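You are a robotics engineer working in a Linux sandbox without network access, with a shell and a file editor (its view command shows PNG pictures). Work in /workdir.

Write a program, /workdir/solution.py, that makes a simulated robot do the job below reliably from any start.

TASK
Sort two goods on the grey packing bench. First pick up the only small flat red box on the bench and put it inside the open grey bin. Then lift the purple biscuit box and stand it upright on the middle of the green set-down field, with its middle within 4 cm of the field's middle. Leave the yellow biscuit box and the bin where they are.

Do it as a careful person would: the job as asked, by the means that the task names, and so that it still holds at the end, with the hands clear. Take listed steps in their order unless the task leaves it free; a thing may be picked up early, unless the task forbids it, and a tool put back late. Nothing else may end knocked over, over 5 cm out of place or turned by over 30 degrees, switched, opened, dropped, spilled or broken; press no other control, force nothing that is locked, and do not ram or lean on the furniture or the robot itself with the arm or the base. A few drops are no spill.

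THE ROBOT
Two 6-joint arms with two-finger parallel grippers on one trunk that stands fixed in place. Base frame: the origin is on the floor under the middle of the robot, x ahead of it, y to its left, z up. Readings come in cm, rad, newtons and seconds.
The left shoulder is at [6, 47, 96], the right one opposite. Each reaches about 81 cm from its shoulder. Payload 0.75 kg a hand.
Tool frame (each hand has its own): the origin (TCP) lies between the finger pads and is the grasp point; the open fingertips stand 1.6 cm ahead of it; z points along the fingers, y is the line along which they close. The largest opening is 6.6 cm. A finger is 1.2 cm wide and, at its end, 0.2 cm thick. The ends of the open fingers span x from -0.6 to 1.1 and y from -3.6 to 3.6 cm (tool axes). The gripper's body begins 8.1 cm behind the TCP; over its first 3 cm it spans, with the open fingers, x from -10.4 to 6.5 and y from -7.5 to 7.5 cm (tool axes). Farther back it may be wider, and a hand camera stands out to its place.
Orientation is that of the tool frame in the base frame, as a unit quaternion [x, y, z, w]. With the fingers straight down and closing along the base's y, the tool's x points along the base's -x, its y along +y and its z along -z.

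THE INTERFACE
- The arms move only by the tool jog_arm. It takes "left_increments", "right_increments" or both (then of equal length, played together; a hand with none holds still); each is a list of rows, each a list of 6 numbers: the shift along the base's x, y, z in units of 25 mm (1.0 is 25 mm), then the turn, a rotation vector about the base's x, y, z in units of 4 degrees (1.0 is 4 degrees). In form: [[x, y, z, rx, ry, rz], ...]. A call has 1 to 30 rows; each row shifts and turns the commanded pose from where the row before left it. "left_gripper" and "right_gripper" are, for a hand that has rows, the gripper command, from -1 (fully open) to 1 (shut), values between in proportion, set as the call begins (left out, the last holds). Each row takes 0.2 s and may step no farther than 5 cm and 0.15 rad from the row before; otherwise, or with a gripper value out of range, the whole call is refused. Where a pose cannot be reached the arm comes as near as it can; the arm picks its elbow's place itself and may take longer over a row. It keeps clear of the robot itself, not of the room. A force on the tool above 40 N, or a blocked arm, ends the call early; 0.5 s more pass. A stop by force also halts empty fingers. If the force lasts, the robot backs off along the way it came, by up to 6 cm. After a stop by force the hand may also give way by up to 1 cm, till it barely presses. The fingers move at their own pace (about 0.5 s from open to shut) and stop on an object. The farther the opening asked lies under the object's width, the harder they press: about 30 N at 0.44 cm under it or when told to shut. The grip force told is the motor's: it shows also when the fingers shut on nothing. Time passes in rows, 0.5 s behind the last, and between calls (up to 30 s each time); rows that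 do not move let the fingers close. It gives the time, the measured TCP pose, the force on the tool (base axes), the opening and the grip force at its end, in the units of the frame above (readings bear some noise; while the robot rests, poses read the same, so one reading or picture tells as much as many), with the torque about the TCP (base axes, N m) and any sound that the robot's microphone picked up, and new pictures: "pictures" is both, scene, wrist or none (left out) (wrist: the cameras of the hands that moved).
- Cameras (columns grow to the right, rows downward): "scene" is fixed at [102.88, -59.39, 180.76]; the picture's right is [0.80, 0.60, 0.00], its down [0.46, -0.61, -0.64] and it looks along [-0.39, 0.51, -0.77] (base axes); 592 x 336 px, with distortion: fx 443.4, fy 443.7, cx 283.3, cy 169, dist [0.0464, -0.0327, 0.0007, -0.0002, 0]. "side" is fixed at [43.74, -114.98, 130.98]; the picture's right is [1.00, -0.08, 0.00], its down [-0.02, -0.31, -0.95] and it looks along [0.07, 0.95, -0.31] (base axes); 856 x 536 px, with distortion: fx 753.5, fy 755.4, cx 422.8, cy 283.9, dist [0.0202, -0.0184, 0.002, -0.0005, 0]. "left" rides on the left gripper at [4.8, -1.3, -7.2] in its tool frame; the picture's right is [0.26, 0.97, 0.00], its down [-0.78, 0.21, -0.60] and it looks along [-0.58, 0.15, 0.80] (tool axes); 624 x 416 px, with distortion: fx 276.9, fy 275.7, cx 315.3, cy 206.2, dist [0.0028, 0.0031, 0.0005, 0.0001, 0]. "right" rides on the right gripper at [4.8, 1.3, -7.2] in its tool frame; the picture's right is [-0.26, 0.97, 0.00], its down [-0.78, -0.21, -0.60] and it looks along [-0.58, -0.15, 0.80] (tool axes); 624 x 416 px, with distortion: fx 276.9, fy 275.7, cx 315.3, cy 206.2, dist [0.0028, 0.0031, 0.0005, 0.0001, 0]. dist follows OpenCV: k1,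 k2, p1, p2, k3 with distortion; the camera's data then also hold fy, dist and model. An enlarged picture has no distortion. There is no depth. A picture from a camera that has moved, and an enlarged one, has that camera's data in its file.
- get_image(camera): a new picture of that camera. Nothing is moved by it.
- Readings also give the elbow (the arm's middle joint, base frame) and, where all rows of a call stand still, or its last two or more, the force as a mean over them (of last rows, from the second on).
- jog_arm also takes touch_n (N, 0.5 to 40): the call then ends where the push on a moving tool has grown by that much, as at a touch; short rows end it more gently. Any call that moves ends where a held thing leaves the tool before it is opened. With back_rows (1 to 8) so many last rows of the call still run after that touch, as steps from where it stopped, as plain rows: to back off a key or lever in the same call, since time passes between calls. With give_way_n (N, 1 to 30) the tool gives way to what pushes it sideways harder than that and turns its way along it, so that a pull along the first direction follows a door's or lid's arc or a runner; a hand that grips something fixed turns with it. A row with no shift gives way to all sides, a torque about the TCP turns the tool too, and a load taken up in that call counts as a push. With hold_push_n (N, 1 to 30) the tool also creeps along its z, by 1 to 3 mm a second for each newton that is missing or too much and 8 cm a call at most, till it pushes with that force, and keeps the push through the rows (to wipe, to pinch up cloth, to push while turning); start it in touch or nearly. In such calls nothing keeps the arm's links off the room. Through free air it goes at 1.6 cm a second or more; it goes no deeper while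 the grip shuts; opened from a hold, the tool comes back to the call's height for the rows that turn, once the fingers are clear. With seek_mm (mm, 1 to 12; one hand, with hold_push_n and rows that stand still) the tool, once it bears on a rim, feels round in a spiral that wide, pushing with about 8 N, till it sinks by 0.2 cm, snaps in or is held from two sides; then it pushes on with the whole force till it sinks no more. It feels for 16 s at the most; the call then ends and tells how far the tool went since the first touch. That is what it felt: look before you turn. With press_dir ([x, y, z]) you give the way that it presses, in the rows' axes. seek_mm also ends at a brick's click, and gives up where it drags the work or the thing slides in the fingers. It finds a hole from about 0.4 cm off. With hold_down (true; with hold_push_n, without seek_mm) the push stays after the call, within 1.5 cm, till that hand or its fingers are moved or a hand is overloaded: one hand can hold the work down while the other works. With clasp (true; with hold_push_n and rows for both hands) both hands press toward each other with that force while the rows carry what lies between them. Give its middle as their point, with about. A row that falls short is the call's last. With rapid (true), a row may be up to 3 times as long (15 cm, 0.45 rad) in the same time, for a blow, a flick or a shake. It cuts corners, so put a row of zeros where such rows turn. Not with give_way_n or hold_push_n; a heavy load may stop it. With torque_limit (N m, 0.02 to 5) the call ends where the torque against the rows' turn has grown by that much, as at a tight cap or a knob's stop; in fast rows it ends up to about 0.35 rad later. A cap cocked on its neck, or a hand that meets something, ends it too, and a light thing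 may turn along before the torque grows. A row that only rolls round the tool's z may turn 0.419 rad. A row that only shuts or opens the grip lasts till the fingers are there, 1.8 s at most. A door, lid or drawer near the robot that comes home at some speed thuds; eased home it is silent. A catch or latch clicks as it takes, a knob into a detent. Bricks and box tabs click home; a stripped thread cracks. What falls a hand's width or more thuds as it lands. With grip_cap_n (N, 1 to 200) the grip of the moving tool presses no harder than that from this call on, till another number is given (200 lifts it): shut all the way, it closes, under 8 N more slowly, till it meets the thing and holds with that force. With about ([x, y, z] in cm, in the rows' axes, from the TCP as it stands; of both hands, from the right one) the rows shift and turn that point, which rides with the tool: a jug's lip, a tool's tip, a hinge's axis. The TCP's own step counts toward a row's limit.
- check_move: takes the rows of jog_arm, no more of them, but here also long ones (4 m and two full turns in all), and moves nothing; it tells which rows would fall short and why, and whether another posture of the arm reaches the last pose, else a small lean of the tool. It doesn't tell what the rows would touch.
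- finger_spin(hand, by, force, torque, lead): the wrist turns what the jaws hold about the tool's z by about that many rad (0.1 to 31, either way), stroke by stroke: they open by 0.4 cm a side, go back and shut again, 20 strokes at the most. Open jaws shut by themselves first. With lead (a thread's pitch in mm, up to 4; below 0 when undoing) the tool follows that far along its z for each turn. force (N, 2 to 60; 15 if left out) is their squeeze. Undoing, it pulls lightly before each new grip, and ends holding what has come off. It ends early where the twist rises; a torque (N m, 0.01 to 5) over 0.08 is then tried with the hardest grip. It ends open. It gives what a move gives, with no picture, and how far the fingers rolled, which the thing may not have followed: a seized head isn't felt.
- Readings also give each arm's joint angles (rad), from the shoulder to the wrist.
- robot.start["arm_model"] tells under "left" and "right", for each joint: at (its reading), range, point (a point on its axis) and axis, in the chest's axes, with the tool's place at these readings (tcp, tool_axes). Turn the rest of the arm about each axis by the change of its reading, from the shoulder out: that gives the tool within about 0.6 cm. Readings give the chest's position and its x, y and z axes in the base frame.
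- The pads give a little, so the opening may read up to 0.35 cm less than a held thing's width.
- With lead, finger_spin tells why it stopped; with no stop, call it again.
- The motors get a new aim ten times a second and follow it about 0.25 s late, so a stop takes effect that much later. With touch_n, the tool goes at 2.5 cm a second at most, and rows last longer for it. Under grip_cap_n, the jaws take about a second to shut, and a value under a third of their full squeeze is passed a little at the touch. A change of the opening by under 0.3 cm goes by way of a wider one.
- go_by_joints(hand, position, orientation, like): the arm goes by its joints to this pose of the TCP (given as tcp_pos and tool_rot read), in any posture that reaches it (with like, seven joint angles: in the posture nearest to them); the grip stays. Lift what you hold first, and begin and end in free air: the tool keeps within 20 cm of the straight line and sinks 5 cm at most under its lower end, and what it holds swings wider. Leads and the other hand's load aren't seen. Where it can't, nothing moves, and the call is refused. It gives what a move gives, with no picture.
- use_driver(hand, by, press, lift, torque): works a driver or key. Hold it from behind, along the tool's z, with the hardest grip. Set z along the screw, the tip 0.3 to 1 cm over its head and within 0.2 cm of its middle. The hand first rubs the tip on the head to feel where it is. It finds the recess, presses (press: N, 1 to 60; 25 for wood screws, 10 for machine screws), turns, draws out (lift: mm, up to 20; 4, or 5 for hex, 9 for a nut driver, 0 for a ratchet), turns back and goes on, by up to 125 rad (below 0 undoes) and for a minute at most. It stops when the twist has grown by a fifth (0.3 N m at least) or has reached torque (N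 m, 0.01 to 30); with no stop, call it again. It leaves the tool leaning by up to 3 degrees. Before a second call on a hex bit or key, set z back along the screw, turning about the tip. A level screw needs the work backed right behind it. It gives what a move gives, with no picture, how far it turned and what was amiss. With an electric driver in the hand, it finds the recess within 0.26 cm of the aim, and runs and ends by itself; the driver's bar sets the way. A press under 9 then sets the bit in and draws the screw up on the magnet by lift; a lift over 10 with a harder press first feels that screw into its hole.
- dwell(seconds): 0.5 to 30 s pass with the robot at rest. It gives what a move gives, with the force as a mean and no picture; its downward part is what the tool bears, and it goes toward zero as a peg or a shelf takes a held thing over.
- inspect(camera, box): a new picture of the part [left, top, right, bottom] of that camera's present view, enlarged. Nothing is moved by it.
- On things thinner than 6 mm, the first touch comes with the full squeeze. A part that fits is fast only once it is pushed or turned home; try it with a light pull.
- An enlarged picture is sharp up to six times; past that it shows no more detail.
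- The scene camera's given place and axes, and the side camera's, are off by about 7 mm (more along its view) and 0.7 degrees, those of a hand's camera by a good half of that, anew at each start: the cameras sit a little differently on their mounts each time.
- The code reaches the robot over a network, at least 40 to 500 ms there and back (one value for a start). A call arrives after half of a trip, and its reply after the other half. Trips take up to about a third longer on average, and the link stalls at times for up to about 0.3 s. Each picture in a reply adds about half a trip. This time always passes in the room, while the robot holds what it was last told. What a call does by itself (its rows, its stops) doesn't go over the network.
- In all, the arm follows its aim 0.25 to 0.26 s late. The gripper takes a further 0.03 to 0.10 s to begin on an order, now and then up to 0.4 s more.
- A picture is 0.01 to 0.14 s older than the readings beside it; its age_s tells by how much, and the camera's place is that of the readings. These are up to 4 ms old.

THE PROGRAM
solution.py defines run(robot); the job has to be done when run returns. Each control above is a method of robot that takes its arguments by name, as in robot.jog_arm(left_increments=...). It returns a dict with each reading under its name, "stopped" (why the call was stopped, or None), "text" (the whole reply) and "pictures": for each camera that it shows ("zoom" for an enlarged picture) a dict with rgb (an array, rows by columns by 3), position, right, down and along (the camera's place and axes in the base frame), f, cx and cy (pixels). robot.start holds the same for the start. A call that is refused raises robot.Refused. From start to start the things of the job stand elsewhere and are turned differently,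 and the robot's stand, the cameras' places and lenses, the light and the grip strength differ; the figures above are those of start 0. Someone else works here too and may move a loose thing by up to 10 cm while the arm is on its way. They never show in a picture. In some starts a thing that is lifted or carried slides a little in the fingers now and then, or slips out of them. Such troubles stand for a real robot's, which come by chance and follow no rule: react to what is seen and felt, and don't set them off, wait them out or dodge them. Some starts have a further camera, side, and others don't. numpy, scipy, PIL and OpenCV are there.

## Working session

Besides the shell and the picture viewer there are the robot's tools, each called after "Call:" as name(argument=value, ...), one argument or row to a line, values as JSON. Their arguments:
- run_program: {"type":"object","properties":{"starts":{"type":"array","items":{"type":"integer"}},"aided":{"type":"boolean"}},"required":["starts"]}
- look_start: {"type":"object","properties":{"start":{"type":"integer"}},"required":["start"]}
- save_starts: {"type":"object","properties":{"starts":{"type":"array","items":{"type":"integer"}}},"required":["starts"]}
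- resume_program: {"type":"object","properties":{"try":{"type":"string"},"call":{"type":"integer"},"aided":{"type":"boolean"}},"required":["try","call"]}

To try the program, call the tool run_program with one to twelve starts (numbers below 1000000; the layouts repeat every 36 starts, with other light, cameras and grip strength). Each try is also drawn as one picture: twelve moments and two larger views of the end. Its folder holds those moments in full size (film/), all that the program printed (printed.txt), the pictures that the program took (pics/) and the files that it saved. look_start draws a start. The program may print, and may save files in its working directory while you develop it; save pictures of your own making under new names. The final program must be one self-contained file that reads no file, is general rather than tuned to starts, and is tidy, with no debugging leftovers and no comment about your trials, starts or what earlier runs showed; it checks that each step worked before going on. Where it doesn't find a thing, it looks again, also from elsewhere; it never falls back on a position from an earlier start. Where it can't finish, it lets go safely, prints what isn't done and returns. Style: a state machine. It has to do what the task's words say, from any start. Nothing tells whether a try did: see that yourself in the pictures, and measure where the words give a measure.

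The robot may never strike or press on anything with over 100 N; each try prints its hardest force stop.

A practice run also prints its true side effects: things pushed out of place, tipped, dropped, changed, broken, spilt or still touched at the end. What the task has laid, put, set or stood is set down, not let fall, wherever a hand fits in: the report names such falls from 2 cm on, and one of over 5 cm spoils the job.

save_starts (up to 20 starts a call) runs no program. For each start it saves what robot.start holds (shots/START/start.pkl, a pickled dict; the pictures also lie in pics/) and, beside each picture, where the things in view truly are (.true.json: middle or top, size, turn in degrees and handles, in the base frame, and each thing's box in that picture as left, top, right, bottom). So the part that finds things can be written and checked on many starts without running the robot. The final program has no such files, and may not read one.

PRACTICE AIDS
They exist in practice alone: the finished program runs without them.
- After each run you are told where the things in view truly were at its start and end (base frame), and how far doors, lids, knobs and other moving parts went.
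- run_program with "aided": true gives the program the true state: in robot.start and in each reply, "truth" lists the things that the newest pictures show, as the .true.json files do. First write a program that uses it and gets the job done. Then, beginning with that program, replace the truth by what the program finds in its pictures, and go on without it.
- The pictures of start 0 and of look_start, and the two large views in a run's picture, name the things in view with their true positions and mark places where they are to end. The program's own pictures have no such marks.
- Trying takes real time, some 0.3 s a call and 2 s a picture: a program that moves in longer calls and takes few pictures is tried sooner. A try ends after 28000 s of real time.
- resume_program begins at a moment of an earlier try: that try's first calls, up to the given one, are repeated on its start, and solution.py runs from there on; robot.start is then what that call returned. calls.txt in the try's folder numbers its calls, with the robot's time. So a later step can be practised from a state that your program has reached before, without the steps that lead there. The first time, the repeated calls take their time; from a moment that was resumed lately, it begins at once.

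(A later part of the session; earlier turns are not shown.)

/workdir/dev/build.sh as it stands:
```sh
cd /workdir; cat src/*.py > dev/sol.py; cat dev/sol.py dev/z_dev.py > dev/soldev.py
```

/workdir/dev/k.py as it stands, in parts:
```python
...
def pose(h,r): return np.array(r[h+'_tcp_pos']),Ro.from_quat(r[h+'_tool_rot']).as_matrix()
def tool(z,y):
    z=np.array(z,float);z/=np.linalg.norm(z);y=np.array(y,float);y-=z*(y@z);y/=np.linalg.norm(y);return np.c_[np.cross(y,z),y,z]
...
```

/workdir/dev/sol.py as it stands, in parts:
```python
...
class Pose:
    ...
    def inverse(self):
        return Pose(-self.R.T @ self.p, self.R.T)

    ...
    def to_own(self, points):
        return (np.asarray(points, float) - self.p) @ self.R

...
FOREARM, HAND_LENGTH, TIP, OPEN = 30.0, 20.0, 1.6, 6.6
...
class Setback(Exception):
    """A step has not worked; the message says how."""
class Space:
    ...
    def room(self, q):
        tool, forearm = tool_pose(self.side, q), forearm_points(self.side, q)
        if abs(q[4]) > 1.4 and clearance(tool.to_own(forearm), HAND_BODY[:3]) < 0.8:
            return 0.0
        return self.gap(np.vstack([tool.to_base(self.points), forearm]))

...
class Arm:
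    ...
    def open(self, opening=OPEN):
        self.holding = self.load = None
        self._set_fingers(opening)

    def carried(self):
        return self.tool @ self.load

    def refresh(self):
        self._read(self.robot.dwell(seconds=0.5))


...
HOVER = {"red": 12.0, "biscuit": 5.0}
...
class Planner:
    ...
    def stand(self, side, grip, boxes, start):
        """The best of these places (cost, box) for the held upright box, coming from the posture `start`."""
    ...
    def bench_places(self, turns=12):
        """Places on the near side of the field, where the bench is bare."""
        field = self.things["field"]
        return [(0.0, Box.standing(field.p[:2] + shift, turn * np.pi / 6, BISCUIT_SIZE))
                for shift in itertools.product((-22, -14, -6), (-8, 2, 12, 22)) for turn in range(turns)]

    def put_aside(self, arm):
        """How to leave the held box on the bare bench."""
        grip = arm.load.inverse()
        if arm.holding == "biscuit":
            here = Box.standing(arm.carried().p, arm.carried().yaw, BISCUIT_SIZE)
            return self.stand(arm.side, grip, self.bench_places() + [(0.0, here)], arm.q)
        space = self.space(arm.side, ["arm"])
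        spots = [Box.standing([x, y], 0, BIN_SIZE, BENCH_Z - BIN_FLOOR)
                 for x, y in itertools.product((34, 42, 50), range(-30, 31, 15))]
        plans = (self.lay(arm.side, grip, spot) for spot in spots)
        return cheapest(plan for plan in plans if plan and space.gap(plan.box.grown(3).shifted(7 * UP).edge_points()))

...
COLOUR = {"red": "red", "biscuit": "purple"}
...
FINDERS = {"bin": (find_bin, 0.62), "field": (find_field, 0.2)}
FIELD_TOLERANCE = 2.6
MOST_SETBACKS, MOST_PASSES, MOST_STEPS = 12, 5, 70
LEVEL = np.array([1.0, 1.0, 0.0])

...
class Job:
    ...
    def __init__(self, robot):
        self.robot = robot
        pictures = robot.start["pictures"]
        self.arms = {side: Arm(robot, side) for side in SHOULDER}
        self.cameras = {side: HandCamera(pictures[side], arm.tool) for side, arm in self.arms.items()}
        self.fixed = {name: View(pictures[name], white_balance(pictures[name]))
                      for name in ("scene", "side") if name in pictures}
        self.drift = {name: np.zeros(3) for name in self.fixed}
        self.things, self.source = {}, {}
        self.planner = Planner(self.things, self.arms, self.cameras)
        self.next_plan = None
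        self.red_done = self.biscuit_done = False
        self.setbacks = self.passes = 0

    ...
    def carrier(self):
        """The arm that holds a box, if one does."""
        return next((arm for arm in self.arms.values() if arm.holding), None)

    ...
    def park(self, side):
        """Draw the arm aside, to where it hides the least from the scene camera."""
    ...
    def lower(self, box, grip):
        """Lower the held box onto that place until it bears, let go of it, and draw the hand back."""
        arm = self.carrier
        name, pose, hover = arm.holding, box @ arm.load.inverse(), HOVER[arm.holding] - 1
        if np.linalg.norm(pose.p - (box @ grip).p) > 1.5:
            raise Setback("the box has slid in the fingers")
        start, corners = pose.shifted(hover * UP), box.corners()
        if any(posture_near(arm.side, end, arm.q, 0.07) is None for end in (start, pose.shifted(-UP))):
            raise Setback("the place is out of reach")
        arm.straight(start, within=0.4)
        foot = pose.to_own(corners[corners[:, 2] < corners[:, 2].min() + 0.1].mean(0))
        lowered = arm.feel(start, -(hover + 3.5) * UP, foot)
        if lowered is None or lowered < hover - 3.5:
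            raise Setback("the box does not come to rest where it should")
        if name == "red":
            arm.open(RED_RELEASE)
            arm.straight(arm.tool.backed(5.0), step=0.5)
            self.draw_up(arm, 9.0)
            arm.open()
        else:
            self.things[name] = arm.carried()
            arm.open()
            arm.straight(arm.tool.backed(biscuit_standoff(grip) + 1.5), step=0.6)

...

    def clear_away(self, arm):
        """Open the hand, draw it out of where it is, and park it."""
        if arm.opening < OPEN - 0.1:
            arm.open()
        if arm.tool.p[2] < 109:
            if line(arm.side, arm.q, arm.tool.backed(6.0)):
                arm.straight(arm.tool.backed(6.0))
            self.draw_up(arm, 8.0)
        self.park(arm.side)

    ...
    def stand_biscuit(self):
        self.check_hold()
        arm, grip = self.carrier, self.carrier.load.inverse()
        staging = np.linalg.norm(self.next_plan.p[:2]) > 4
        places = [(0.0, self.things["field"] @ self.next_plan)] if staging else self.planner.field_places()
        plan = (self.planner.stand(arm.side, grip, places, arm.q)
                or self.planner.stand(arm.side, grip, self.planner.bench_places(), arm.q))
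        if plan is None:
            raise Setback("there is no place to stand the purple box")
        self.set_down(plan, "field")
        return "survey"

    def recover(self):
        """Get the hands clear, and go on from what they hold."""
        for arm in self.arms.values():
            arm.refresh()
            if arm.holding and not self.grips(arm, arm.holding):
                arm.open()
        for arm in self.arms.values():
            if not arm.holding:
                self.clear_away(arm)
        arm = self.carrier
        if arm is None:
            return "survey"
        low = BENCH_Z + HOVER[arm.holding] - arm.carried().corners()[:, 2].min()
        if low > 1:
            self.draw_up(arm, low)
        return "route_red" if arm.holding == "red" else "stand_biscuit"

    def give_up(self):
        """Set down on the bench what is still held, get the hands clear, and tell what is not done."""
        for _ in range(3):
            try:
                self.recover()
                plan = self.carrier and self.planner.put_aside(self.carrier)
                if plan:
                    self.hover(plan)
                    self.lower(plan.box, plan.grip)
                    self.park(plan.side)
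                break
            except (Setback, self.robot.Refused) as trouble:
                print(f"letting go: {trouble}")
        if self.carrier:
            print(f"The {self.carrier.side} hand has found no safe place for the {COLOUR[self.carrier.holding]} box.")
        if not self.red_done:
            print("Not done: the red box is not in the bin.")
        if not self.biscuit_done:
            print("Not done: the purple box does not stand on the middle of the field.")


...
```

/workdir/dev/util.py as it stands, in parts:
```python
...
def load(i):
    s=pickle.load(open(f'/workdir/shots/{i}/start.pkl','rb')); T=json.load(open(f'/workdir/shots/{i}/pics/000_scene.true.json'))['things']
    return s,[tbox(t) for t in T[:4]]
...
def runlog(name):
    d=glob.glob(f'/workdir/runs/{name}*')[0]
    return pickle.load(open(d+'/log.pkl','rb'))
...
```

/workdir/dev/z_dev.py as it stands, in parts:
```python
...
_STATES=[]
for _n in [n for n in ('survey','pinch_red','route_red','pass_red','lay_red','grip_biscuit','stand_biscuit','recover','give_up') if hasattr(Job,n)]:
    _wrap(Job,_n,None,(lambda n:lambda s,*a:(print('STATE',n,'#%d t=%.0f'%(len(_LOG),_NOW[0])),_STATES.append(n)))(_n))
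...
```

```bash
cd /workdir && grep -n "hold #" runs/017_*/trace.txt | sed 's/runs.017_//; s/.trace.txt//' | cut -c1-170; echo; sed -n '/STATE grip_biscuit/,$p' runs/017_start16/trace.txt | grep -v "^   #.* n1 " | cut -c1-220 | head -70
```

```text
start16:24:  hold #24 red d [ 0.11 -0.02  0.75] [ 0.43 -0.35 -0.22] [0.99] [74] o 1.88 down [ 0.04 -1.    0.04]
start16:31:  hold #31 red d [0.94 0.03 0.32] [ 0.16 11.3   0.58] [0.98] [58] o 1.88 down [0.47 0.28 0.83]
start16:93:  hold #87 biscuit d [-0.88 -0.    3.99] [-0.03  0.66 -0.09] [0.89] [47] o 5.84 down [-0.22  0.02  0.98]
start16:133:  hold #122 biscuit d [ 0.01 -0.05 -0.06] [-0.54 -0.47 -0.12] [0.89] [25] o 5.84 down [-0.22  0.03  0.98]
start16:136:  hold #124 biscuit d [ 0.04 -0.01  0.04] [-0.18  0.35  0.19] [0.91] [30] o 5.84 down [-0.26  0.03  0.97]
start18:24:  hold #21 red d [0.28 0.04 0.13] [-0.42  0.63  0.45] [0.84] [59] o 1.91 down [-0.    1.   -0.02]
start18:32:  hold #28 red d [0.38 0.01 0.52] [-0.25  3.01  0.08] [0.97] [62] o 1.91 down [-0.01  1.   -0.02]
start18:43:  hold #41 red d [-0.08 -0.    0.07] [-0.17  0.06  0.38] [0.99] [74] o 1.86 down [-0.07  1.   -0.02]
start18:49:  hold #45 red d [ 0.01 -0.   -0.06] [-0.14 -0.09 -0.01] [1.] [74] o 1.85 down [0.   0.63 0.77]
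start18:132:  hold #119 biscuit d [-1.2  -0.    2.29] [-0.8  -0.55  0.29] [0.96] [48] o 5.83 down [-0.5  -0.03  0.86]
start18:136:  hold #122 biscuit d [-0.11 -0.    0.06] [-0.35  0.13 -0.07] [0.92] [49] o 5.83 down [-0.51  0.    0.86]
start19:27:  hold #23 red d [0.07 0.05 0.28] [-0.42 -1.03  0.36] [0.93] [42] o 1.85 down [0.05 1.   0.05]
start19:34:  hold #28 red d [-0.76 -0.03  0.43] [-0.45 -5.55 -0.08] [1.] [63] o 1.85 down [-0.24 -0.49  0.84]
start19:100:  hold #88 biscuit d [-0.04  0.05  0.03] [0.3  0.59 0.41] [1.] [9] o 5.88 down [-0.51  0.03  0.86]
start19:104:  hold #91 biscuit d [-0.05  0.05  0.06] [0.29 1.08 0.37] [1.] [9] o 5.88 down [-0.5  -0.    0.87]
start22:21:  hold #21 red d [-0.07 -0.02 -0.17] [-0.38 -3.58  0.11] [0.87] [41] o 1.91 down [0.06 1.   0.03]
start22:27:  hold #24 red d [-0.01  0.    0.05] [-0.07 -0.39 -0.53] [0.9] [43] o 1.91 down [-0.01  1.   -0.01]
start22:40:  hold #39 red d [-0.09 -0.02  0.05] [ 0.05  0.31 -0.09] [0.98] [65] o 1.87 down [0.06 1.   0.02]
start22:45:  hold #44 red d [-0.15 -0.01 -0.01] [-0.16 -2.04  0.18] [1.] [66] o 1.87 down [-0.39  0.39  0.84]
start22:106:  hold #102 biscuit d [-0.45  0.    0.37] [ 0.02 -0.4  -0.  ] [1.] [14] o 5.87 down [-0.68  0.03  0.73]
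start22:110:  hold #105 biscuit d [ 0.   -0.    0.01] [-0.04  0.19 -0.02] [0.93] [13] o 5.87 down [-0.66 -0.    0.75]
start23:22:  hold #22 red d [ 0.02 -0.04  0.15] [0.39 0.77 0.04] [1.] [42] o 1.91 down [-0.03 -1.    0.01]
start23:27:  hold #26 red d [-0.17 -0.03  0.08] [ 0.15 -1.58 -0.17] [1.] [42] o 1.9 down [-0.22 -0.39  0.89]
start23:93:  hold #89 biscuit d [0.28 0.01 0.03] [-0.21  0.75 -0.05] [1.] [52] o 5.85 down [0.3  0.02 0.95]
start23:96:  hold #91 biscuit d [ 0.14 -0.03  0.3 ] [0.06 3.78 0.11] [0.95] [53] o 5.87 down [0.26 0.01 0.97]
start24:22:  hold #20 red d [ 0.06  0.03 -0.02] [-0.5   1.93  0.56] [0.7] [46] o 1.94 down [-0.02  1.   -0.04]
start24:29:  hold #24 red d [0.01 0.02 0.05] [-0.55  0.34  0.15] [0.89] [59] o 1.94 down [-0.02  1.   -0.  ]
start24:42:  hold #38 red d [ 0.29 -0.01  0.15] [-0.11  0.16 -0.07] [0.95] [70] o 1.88 down [-0.02  1.   -0.1 ]
start24:48:  hold #42 red d [ 0.03 -0.01 -0.  ] [-0.08 -0.47  0.11] [0.99] [73] o 1.89 down [0.   0.63 0.78]
start24:107:  hold #95 biscuit d [-0.24 -0.04  0.17] [0.1  0.45 0.24] [1.] [78] o 5.82 down [ 0.24 -0.01  0.97]
start24:110:  hold #97 biscuit d [-0.01 -0.01  0.  ] [0.11 0.01 0.02] [1.] [78] o 5.82 down [0.26 0.01 0.96]
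start25:23:  hold #21 red d [-0.16  0.04  0.39] [-0.27 -0.73  0.16] [1.] [44] o 1.88 down [-0.04  1.   -0.  ]
start25:30:  hold #25 red d [-0.19 -0.03 -0.27] [-0.29  0.84 -0.17] [1.] [44] o 1.88 down [-0.01  1.   -0.  ]
start25:41:  hold #37 red d [-0.56 -0.02  0.65] [-0.25  1.74 -0.01] [0.87] [60] o 1.99 down [-0.07  1.   -0.02]
start25:48:  hold #43 red d [ 0.08 -0.01  0.79] [-0.28  2.04 -0.06] [0.96] [65] o 1.87 down [0.03 0.63 0.78]
start25:113:  hold #103 biscuit d [-0.21 -0.03  0.24] [-0.26 -0.34 -0.22] [0.48] [11] o 5.87 down [-0.68 -0.04  0.73]
start25:116:  hold #105 biscuit d [-0.22 -0.03  0.24] [-0.19 -0.25 -0.22] [0.48] [11] o 5.87 down [-0.66 -0.    0.75]
start26:22:  hold #23 red d [-0.4  -0.01  0.05] [-0.03 -1.23 -0.02] [1.] [69] o 1.91 down [-0.   -1.   -0.04]
start26:28:  hold #28 red d [ 0.05 -0.04 -0.1 ] [ 0.18  0.52 -0.26] [1.] [70] o 1.91 down [-0.02 -0.5   0.87]
start26:91:  hold #85 biscuit d [ 0.32 -0.06  0.04] [-0.33 -0.18 -0.1 ] [0.98] [62] o 5.81 down [0.54 0.01 0.84]
start26:94:  hold #87 biscuit d [-0.02 -0.   -0.02] [-0.03 -0.05  0.21] [0.98] [62] o 5.81 down [0.49 0.   0.87]
start27:26:  hold #24 red d [-0.08 -0.1   0.66] [0.98 0.38 0.05] [0.97] [31] o 1.91 down [-0.01 -1.    0.03]
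start27:31:  hold #27 red d [-0.17 -0.06  0.04] [0.76 1.   0.23] [1.] [32] o 1.91 down [-0.22 -0.51  0.83]
start27:93:  hold #87 biscuit d [-0.11 -0.03  0.24] [-0.06 -0.13 -0.31] [0.94] [15] o 5.85 down [-0.67 -0.03  0.74]
start27:96:  hold #89 biscuit d [-0.03 -0.01  0.01] [ 0.05 -0.07 -0.17] [0.94] [15] o 5.85 down [-0.66 -0.    0.75]
start28:21:  hold #18 red d [0.51 0.04 1.33] [-1.24  2.24 -0.09] [0.84] [38] o 1.89 down [ 0.06  1.   -0.02]
start28:27:  hold #21 red d [-0.45  0.04 -0.64] [-0.9  -0.37  0.06] [1.] [43] o 1.89 down [ 0.    1.   -0.01]
start28:40:  hold #37 red d [-0.16 -0.01  0.37] [-0.1   1.06 -0.32] [0.92] [56] o 1.88 down [ 0.08  0.99 -0.08]
start28:46:  hold #42 red d [-0.01  0.01  0.01] [ 0.12 -0.26 -0.25] [0.93] [57] o 1.89 down [0.02 0.63 0.78]
start28:110:  hold #100 biscuit d [-0.04 -0.01  0.08] [-0.01  0.78 -0.1 ] [1.] [9] o 5.84 down [-0.55  0.01  0.83]
start28:114:  hold #103 biscuit d [-0.04 -0.    0.07] [ 0.01  0.75 -0.12] [1.] [9] o 5.84 down [-0.5  -0.    0.86]
start29:24:  hold #25 red d [-0.3   0.02  0.39] [ 0.27 -0.54 -0.01] [0.72] [29] o 1.97 down [-0.   -1.   -0.01]
start29:31:  hold #31 red d [-0.09 -0.    0.04] [-0.04 -0.71 -0.03] [0.4] [14] o 1.9 down [-0.01 -0.63  0.78]
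start29:88:  hold #82 biscuit d [-0.64 -0.04 -0.16] [0.07 0.49 0.48] [0.98] [79] o 5.83 down [ 0.22 -0.02  0.97]
start29:91:  hold #84 biscuit d [-0.   -0.01  0.02] [ 0.06 -0.03  0.14] [0.96] [77] o 5.83 down [0.26 0.01 0.96]
start30:22:  hold #20 red d [-0.05  0.    0.16] [ 0.1 -1.2 -0.4] [1.] [58] o 1.88 down [-0.01  1.    0.02]
start30:29:  hold #23 red d [-0.03 -0.    0.02] [-0.04 -0.4  -0.02] [0.98] [57] o 1.88 down [-0.  1.  0.]
start30:42:  hold #37 red d [-0.03 -0.03 -0.1 ] [-0.44 -0.58  0.51] [0.85] [60] o 1.89 down [ 0.09  1.   -0.01]
start30:47:  hold #42 red d [-0.01 -0.01  0.03] [-0.09 -0.93  0.09] [0.97] [68] o 1.89 down [-0.02  0.63  0.78]
start30:106:  hold #97 biscuit d [-0.02  0.02  0.05] [ 0.53 -0.53 -0.18] [1.] [33] o 5.82 down [-0.25 -0.02  0.97]
start30:110:  hold #100 biscuit d [-0.04 -0.02 -0.  ] [0.26 0.3  0.03] [1.] [35] o 5.82 down [-0.27 -0.01  0.96]

STATE grip_biscuit #66 t=108
  plan move_biscuit right cost 0.3 at [ 28.34 -15.33  84.5 ] z [ 0.13 -0.22 -0.97] grip [0.  0.  2.5] [-0.26  0.   -0.97] box [ 28.34 -15.33  82.  ] yaw 121 tilt 0.0
  plan move_biscuit right cost 0.6 at [ 54.92 -19.03  84.5 ] z [ 0.26 -0.   -0.97] grip [0.  0.  2.5] [-0.26  0.   -0.97] box [ 54.92 -19.03  82.  ] yaw 180 tilt 0.0
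   #67 121 r n19 at [ 28.64 -15.69  95.93] err [ 0.03  0.1  -0.1 ] dq [ 0  2  0  0 -5  0] way ++---- F [-7.0, -12.8, -1.4] o 6.61
  refit #68 right ['biscuit'] [ 27.54 -12.63  81.83] yaw 115 tilt 1.1 d [-0.79  2.71 -0.17] match [0.95] [84] mount [ 0.33  0.29 -0.74]
  reframe scene [-0.49  1.63 -0.1 ] now [ 0.83 -2.2   0.  ]
  compare_cameras #69 [0.99] [120]
   #70 125 r n9 at [ 26.72 -11.17  90.1 ] err [-0.15  0.19 -0.1 ] dq [ 4  3 -2  3 -3  5] way ++-+-+ F [-5.1, -12.6, 1.1] o 6.61
  refit #74 right ['biscuit'] [ 27.12 -12.89  81.51] yaw 115 tilt 1.7 d [-0.43 -0.26 -0.32] match [0.91] [51] mount [ 0.32  0.29 -0.74]
  refit #76 right ['biscuit'] [ 27.15 -12.92  81.65] yaw 115 tilt 2.2 d [ 0.03 -0.04  0.15] match [0.98] [58] mount [ 0.32  0.29 -0.74]
  feel None
   #85 fingers right 0.0 5.84 20.1
   #86 143 r n7 at [ 27.17 -13.03  89.09] err [-0.01  0.02  0.08] dq [-3 -1 -3  7  3 -4] way ---++- F [-1.1, -3.0, -9.8] o 5.84
STATE stand_biscuit #86 t=143
  hold #87 biscuit d [-0.88 -0.    3.99] [-0.03  0.66 -0.09] [0.89] [47] o 5.84 down [-0.22  0.02  0.98]
  plan stand right cost 0.6 at [ 54.33 -17.41  88.58] z [ 0.25  0.   -0.97] grip [0.1  0.01 6.58] [-0.25 -0.   -0.97] box [ 54.43 -17.4   82.  ] yaw 180 tilt 0.0
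   !! jog_arm stopped in row 5 (right hand): the held thing left the tool; the commanded pose is now the measured one time: 145.5 left_tcp_pos: [27.87, 54.0, 114.25] left_tool_rot: [-0.151, 0.987, 0.012, 0.054] left_ft_f
stand_biscuit: the right arm was stopped: stopped in row 5 (right hand): the held thing left the tool; the commanded pose is now the measured one
STATE recover #88 t=146
   #91 fingers right 6.6 6.6 0.0
   #92 152 r n8 at [ 26.37 -11.83 101.83] err [-0.07  0.25  0.78] dq [  3 -13  -8   2  -3   2] way +--++- F [-0.7, -0.6, -10.3] o 6.6
   #93 155 r n9 at [ 26.45 -11.83 110.38] err [0.08 0.   0.55] dq [  1  -2 -14  -6   7  -2] way ++--+- F [-7.3, -15.9, -12.1] o 6.6
   #94 159 r n19 at [ 28.02 -53.68 114.46] err [-0.    0.13  0.74] dq [ 19   1 -26 -16  18  16] way --++++ F [10.3, -2.4, 8.2] o 6.6
STATE survey #94 t=159
  goods #98 scene {'biscuit': '[ 28.02 -13.64  82.  ] yaw 120 tilt 0.0'}
  find_bin #98 [44.55 26.41 81.25] yaw 137 tilt 0.0 q 0.81
STATE grip_biscuit #98 t=159
  plan move_biscuit right cost 0.3 at [ 28.02 -13.64  84.5 ] z [ 0.13 -0.22 -0.97] grip [0.  0.  2.5] [-0.26  0.   -0.97] box [ 28.02 -13.64  82.  ] yaw 120 tilt 0.0
  plan move_biscuit right cost 0.5 at [ 54.43 -17.4   84.5 ] z [ 0.26 -0.   -0.97] grip [0.  0.  2.5] [-0.26  0.   -0.97] box [ 54.43 -17.4   82.  ] yaw 180 tilt 0.0
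   #99 171 r n20 at [ 28.38 -13.92  96.76] err [0.09 0.17 0.73] dq [  0 -15  -5   0  -3  -1] way ++---- F [-5.0, -11.2, -0.3] o 6.6
  refit #100 right ['biscuit'] [ 27.5  -12.49  81.75] yaw 115 tilt 1.3 d [-0.51  1.14 -0.25] match [0.97] [85] mount [ 0.32  0.29 -0.74]
  reframe scene [-0.31  0.69 -0.15] now [ 0.52 -1.51  0.  ]
  compare_cameras #101 [0.98] [126]
   #102 175 r n9 at [ 26.71 -11.2   90.52] err [-0.12  0.07  0.39] dq [  3 -10   1   1   1   0] way ++++-+ F [-1.1, -3.5, 3.3] o 6.6
  refit #106 right ['biscuit'] [ 27.29 -12.84  81.61] yaw 114 tilt 2.0 d [-0.22 -0.35 -0.14] match [0.97] [57] mount [ 0.32  0.29 -0.74]
  refit #111 right ['biscuit'] [ 27.28 -12.83  81.56] yaw 114 tilt 2.4 d [-0.01  0.01 -0.04] match [1.] [60] mount [ 0.32  0.29 -0.74]
  feel None
   #120 fingers right 0.0 5.84 20.0
   #121 194 r n7 at [ 27.46 -12.95  89.11] err [ 0.09 -0.01  0.08] dq [-2 -2  1  0 -2  3] way ---++- F [-0.6, -1.8, -10.7] o 5.84
STATE stand_biscuit #121 t=194
  hold #122 biscuit d [ 0.01 -0.05 -0.06] [-0.54 -0.47 -0.12] [0.89] [25] o 5.84 down [-0.22  0.03  0.98]
  plan stand right cost 0.6 at [ 54.11 -16.78  84.44] z [ 0.27  0.01 -0.96] grip [0.01 0.07 2.44] [-0.27 -0.01 -0.96] box [ 54.12 -16.71  82.  ] yaw 180 tilt 0.0
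   #123 200 r n19 at [ 54.24 -16.5   89.97] err [0.13 0.28 0.53] dq [ -6   2 -23  30  15 -20] way -+-+-- F [-17.5, -10.7, -2.1] o 5.84
  hold #124 biscuit d [ 0.04 -0.01  0.04] [-0.18  0.35  0.19] [0.91] [30] o 5.84 down [-0.26  0.03  0.97]
  reframe scene [-0.22 -0.34 -0.  ] now [ 0.3  -1.85  0.  ]
  compare_load #125 scene [(1.0, 82), (1.0, 82), (1.0, 82), (1.0, 82), (1.0, 82)]
   #126 203 r n4 at [ 53.79 -16.98  88.8 ] err [-0.07  0.16  0.32] dq [ -5   1 -16  28  18 -15] way +-+--+ F [22.3, 15.6, -3.1] o 5.84
  feel 4.273439142698765
   #138 fingers right 6.6 6.61 0.0
   #139 218 r n15 at [ 51.75 -17.09  91.78] err [-0.34  0.28  0.45] dq [  0  -2 -14  27  26  -4] way +--++- F [-2.0, -2.1, -9.0] o 6.61
STATE survey #139 t=218
   #141 225 r n29 at [ 28.08 -53.65 114.31] err [0.06 0.16 0.59] dq [ 16   0 -20 -10  11  17] way --++++ F [9.6, -3.8, 7.9] o 6.61
  goods #144 scene {'biscuit': '[ 54.14 -16.95  82.  ] yaw 4 tilt 0.0'}
  find_bin #144 [44.16 26.77 81.25] yaw 136 tilt 0.0 q 0.81
The red box is in the bin and the purple box stands on the field.
```

View /workdir/runs/017_start16/film.png

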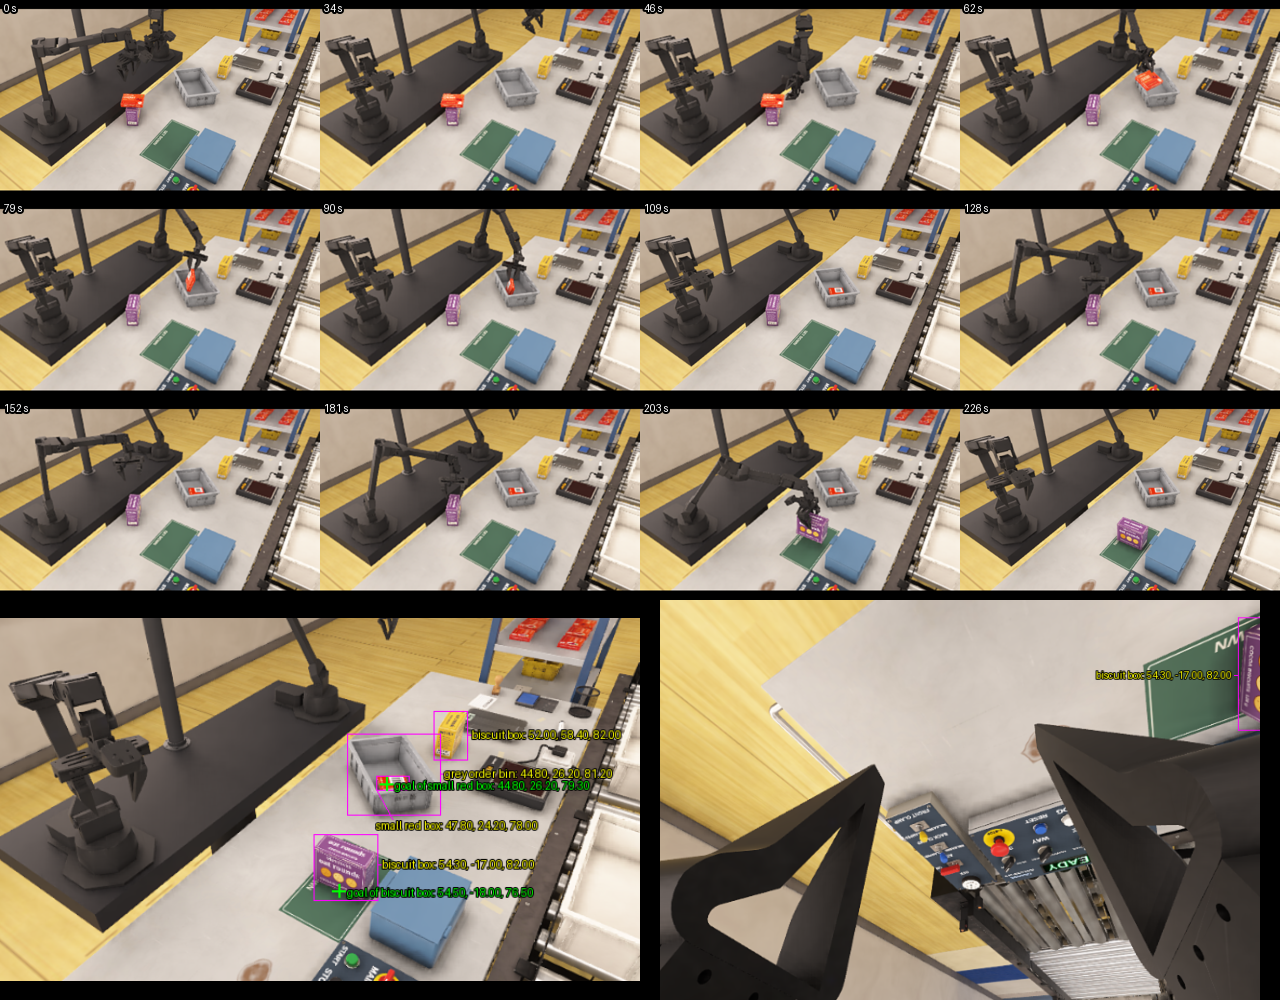

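```bash
cd /workdir/dev && cat > gf.py <<'E'
from util import *
for name,side,a,b in [('017_start16','right',83,91),('014_start16','right',0,0),('017_start18','right',115,135),('017_start16','left',20,45)]:
    S,L=runlog(name); print(name,side)
    out=[]
    for n,(k,kw,r) in enumerate(L,1):
        if isinstance(r,dict) and side+'_opening' in r and ((a<=n<=b) if b else 5.5<r[side+'_opening']<6.2):
            out.append('#%d t%.1f z%.1f o%.2f g%.0f'%(n,r['time'],r[side+'_tcp_pos'][2],r[side+'_opening'],r[side+'_grip_force']))
    print(' | '.join(out))
S,L=runlog('017_start16'); print(L[87][2]['text'][:1200])
E
python gf.py; grep -n "hold #" ../runs/014_start1[68]/trace.txt | cut -c1-150
```

```text
017_start16 right
#83 t136.1 z84.1 o6.61 g0 | #84 t138.2 z84.1 o5.84 g20 | #85 t139.9 z84.1 o5.84 g20 | #86 t142.6 z89.1 o5.84 g20 | #88 t145.5 z95.2 o0.63 g0 | #89 t146.7 z95.2 o0.00 g6 | #90 t147.9 z95.2 o0.00 g7 | #91 t150.0 z95.2 o6.60 g0
014_start16 right
#82 t138.1 z85.0 o5.86 g16 | #83 t139.8 z85.0 o5.86 g15 | #84 t142.0 z89.7 o5.86 g14 | #86 t144.2 z95.7 o5.86 g15 | #87 t149.3 z92.3 o5.86 g15 | #90 t151.9 z92.2 o5.86 g14 | #91 t153.1 z92.2 o5.86 g14 | #92 t154.8 z94.8 o5.86 g15 | #94 t157.4 z93.8 o5.86 g15 | #97 t159.9 z92.9 o5.86 g15 | #98 t161.0 z92.7 o5.86 g15 | #99 t161.9 z91.8 o5.86 g15 | #100 t162.8 z91.2 o5.86 g15 | #101 t163.7 z90.8 o5.86 g14 | #102 t164.7 z90.2 o5.86 g14 | #103 t165.6 z89.7 o5.86 g14 | #104 t166.5 z89.0 o5.86 g14 | #105 t167.4 z88.8 o5.86 g14 | #106 t168.3 z88.7 o5.87 g15 | #107 t169.2 z88.6 o5.86 g15 | #108 t170.1 z88.5 o5.86 g15
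017_start18 right
#115 t181.5 z84.2 o6.62 g0 | #116 t183.7 z84.2 o5.85 g19 | #117 t185.2 z84.2 o5.85 g19 | #118 t187.2 z88.9 o5.83 g18 | #120 t189.2 z96.0 o5.83 g18 | #121 t192.4 z91.9 o5.83 g19 | #124 t194.6 z90.9 o5.83 g18 | #125 t195.3 z90.7 o5.83 g19 | #126 t196.1 z91.0 o5.83 g18 | #127 t196.9 z90.6 o5.83 g18 | #128 t197.7 z89.9 o5.83 g18 | #129 t198.6 z89.6 o5.83 g18 | #130 t199.4 z88.8 o5.83 g18 | #131 t200.2 z88.0 o5.83 g18 | #132 t201.0 z88.2 o5.83 g19 | #133 t201.8 z87.7 o5.83 g18 | #134 t202.5 z87.2 o5.83 g18 | #135 t203.3 z87.0 o5.83 g18
017_start16 left
#20 t50.2 z87.9 o6.58 g0 | #21 t52.2 z87.8 o1.88 g26 | #22 t54.0 z87.8 o1.88 g26 | #23 t56.3 z93.6 o1.88 g26 | #26 t60.6 z101.9 o1.88 g26 | #27 t62.3 z102.0 o1.88 g26 | #28 t63.9 z99.7 o1.88 g26 | #29 t65.6 z103.5 o1.88 g26 | #30 t67.1 z98.0 o1.88 g27 | #34 t71.9 z96.6 o1.88 g26 | #35 t72.8 z96.2 o1.88 g26 | #36 t73.7 z95.7 o1.88 g26 | #37 t74.6 z95.1 o1.88 g26 | #38 t75.5 z94.4 o1.88 g26 | #39 t76.4 z93.9 o1.88 g26 | #40 t77.3 z93.3 o1.88 g26 | #41 t78.2 z92.7 o1.88 g26 | #42 t79.1 z92.2 o1.88 g26 | #43 t80.0 z91.6 o1.88 g26 | #44 t80.9 z91.1 o1.88 g26 | #45 t81.8 z90.4 o1.88 g26
time: 145.5
left_tcp_pos: [27.87, 54.0, 114.25]
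left_tool_rot: [-0.151, 0.987, 0.012, 0.054]
left_ft_force: [-0.9, 0.4, -3.1]
left_wrist_torque: [0.0, -0.25, -0.06]
left_opening: 6.59
left_grip_force: 0.2
left_joint angles: [-0.304, -0.459, 0.0, 1.74, -0.007, 1.751, -0.002]
left_elbow: [-1.29, 44.44, 125.48]
right_tcp_pos: [27.44, -12.46, 95.2]
right_tool_rot: [0.833, -0.546, 0.088, -0.02]
right_ft_force: [-0.1, -1.7, -1.0]
right_wrist_torque: [-0.05, 0.06, 0.0]
right_opening: 0.63
right_grip_force: 0.1
right_joint angles: [1.103, 0.194, 0.0, 1.698, -0.19, 1.234, -0.819]
right_elbow: [11.41, -36.71, 124.34]
right joints allow a turn about the tool's z of: [3.84, -2.094]
chest position: [0.0, -0.01, 95.97]
chest axes: [[1.0, 0.0, 0.0], [0.0, 1.0, 0.0], [0.0, 0.0, 1.0]]
stopped in row 5 (right hand): the held thing left the tool; the commanded pose is now the measured one
../runs/014_start16/trace.txt:24:  hold #24 x [ 0.1  -0.02  0.37] [ 0.34  0.16 -0.18] [0.99] [72] o 1.89
../runs/014_start16/trace.txt:31:  hold #31 x [ 0.14 -0.   -0.25] [ 0.13 -2.38  0.03] [0.97] [70] o 1.89
../runs/014_start16/trace.txt:91:  hold #85 x [ 0.22 -0.    1.96] [-0.21 10.41  0.07] [0.68] [36] o 5.86
../runs/014_start16/trace.txt:95:  hold #88 x [-0.89 -0.01  1.51] [-0.21 -9.51 -0.33] [0.98] [53] o 5.86
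../runs/014_start16/trace.txt:102:  hold #93 x [-0.06 -0.    0.05] [-0.12 -0.29 -0.11] [0.98] [54] o 5.86
../runs/014_start16/trace.txt:105:  hold #95 x [ 0. -0.  0.] [-0.03 -0.01 -0.04] [0.96] [53] o 5.86
../runs/014_start18/trace.txt:25:  hold #21 x [0.09 0.04 0.13] [-0.4   0.23  0.5 ] [0.88] [58] o 1.94
../runs/014_start18/trace.txt:34:  hold #28 x [ 0.    0.05 -0.04] [-0.4   0.32  0.43] [0.96] [64] o 1.94
../runs/014_start18/trace.txt:42:  hold #33 x [0.03 0.04 0.04] [-0.42  0.49  0.23] [0.96] [65] o 1.93
../runs/014_start18/trace.txt:50:  hold #38 x [ 0.05  0.02 -0.03] [-0.14  0.52  0.1 ] [0.97] [66] o 1.93
../runs/014_start18/trace.txt:58:  hold #43 x [-0.01  0.01 -0.01] [ 0.   -0.21  0.02] [0.97] [66] o 1.93
../runs/014_start18/trace.txt:67:  hold #49 x [0.24 0.01 0.33] [ 0.19  1.75 -0.14] [0.93] [65] o 1.87
../runs/014_start18/trace.txt:75:  hold #54 x [ 0.02  0.   -0.02] [ 0.07  0.12 -0.04] [0.93] [65] o 1.87
../runs/014_start18/trace.txt:83:  hold #59 x [ 0.   -0.   -0.01] [0.01 0.24 0.08] [0.96] [66] o 1.87
../runs/014_start18/trace.txt:91:  hold #65 x [-0.01 -0.   -0.01] [0.07 0.2  0.23] [0.93] [64] o 1.87
../runs/014_start18/trace.txt:97:  hold #69 x [ 0.4  -0.01  0.26] [-0.05  2.6  -0.29] [0.94] [62] o 1.87
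../runs/014_start18/trace.txt:108:  hold #83 x [ 0.31 -0.01 -0.03] [-0.14  0.74  0.2 ] [0.89] [65] o 1.88
../runs/014_start18/trace.txt:114:  hold #87 x [-0.08 -0.01  0.02] [-0.15 -0.94 -0.19] [0.94] [67] o 1.9
../runs/014_start18/trace.txt:171:  hold #138 x [ 1.04 -0.04  1.75] [-0.37  7.09  0.56] [0.67] [36] o 5.84
../runs/014_start18/trace.txt:174:  hold #140 x [0.22 0.04 0.76] [ 0.19 -7.32 -0.19] [1.] [50] o 5.84
```

```bash
cd /workdir && cat > dev/ed.py <<'E'
def sub(f,a,b):
    f='/workdir/'+f
    s=open(f).read(); assert s.count(a)==1,(f,a,s.count(a)); open(f,'w').write(s.replace(a,b))
E
cd dev && python - <<'E'
from ed import sub
sub('src/d_motion.py','''    def refresh(self):
''','''    def bite(self):
        """How far the fingertips reach over the nearest edge of the held box."""
        inside = self.load.size / 2 - np.abs(self.load.to_own([0, 0, TIP]))
        return np.delete(inside, self.load.size.argmin()).min()

    def refresh(self):
''')
sub('src/f_job.py','''        name, pose, hover = arm.holding, box @ arm.load.inverse(), HOVER[arm.holding] - 1
''','''        name, pose = arm.holding, box @ arm.load.inverse()
        hover = np.clip(arm.tool.p[2] - pose.p[2], 1.0, HOVER[name] - 1)
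''')
sub('src/f_job.py','''    def clear_away(self, arm):
''','''    def put_aside(self):
        """Leave the held box on the bare bench, right below the hand if there is room."""
        plan = self.planner.put_aside(self.carrier)
        if plan is None:
            raise Setback(f"there is no place to put the {COLOUR[self.carrier.holding]} box aside")
        if np.linalg.norm((plan.box.p - self.carrier.carried().p) * LEVEL) > 1 or self.carrier.holding == "red":
            self.hover(plan)
        self.lower(plan.box, plan.grip)

    def clear_away(self, arm):
''')
sub('src/f_job.py','''        arm, grip = self.carrier, self.carrier.load.inverse()
        staging =''','''        arm, grip = self.carrier, self.carrier.load.inverse()
        if arm.bite() < LEAST_BITE and self.regrips < MOST_REGRIPS:
            return "regrip_biscuit"
        staging =''')
sub('src/f_job.py','''    def recover(self):
''','''    def regrip_biscuit(self):
        """The box has slid to the fingertips: stand it down, to take it anew."""
        self.regrips += 1
        self.put_aside()
        return "survey"

    def recover(self):
''')
sub('src/f_job.py','''                plan = self.carrier and self.planner.put_aside(self.carrier)
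                if plan:
                    self.hover(plan)
                    self.lower(plan.box, plan.grip)
                    self.park(plan.side)
                break
''','''                if self.carrier:
                    self.put_aside()
                    self.recover()
                break
''')
sub('src/f_job.py','''FIELD_TOLERANCE = 2.6
MOST_SETBACKS, MOST_PASSES, MOST_STEPS = 12, 5, 70
''','''FIELD_TOLERANCE, LEAST_BITE = 2.6, 2.0
MOST_SETBACKS, MOST_PASSES, MOST_REGRIPS, MOST_STEPS = 12, 5, 3, 70
''')
sub('src/f_job.py','self.setbacks = self.passes = 0','self.setbacks = self.passes = self.regrips = 0')
sub('src/e_plans.py','''            return self.stand(arm.side, grip, self.bench_places() + [(0.0, here)], arm.q)''','''            return self.stand(arm.side, grip, self.bench_places() + [(-5.0, here)], arm.q)''')
sub('dev/z_dev.py',"'stand_biscuit','recover'","'stand_biscuit','regrip_biscuit','recover'")
E
cd .. && sh dev/build.sh && cp dev/soldev.py solution.py && cp dev/sol.py dev/sol018.py
```

```text
(no output)
```

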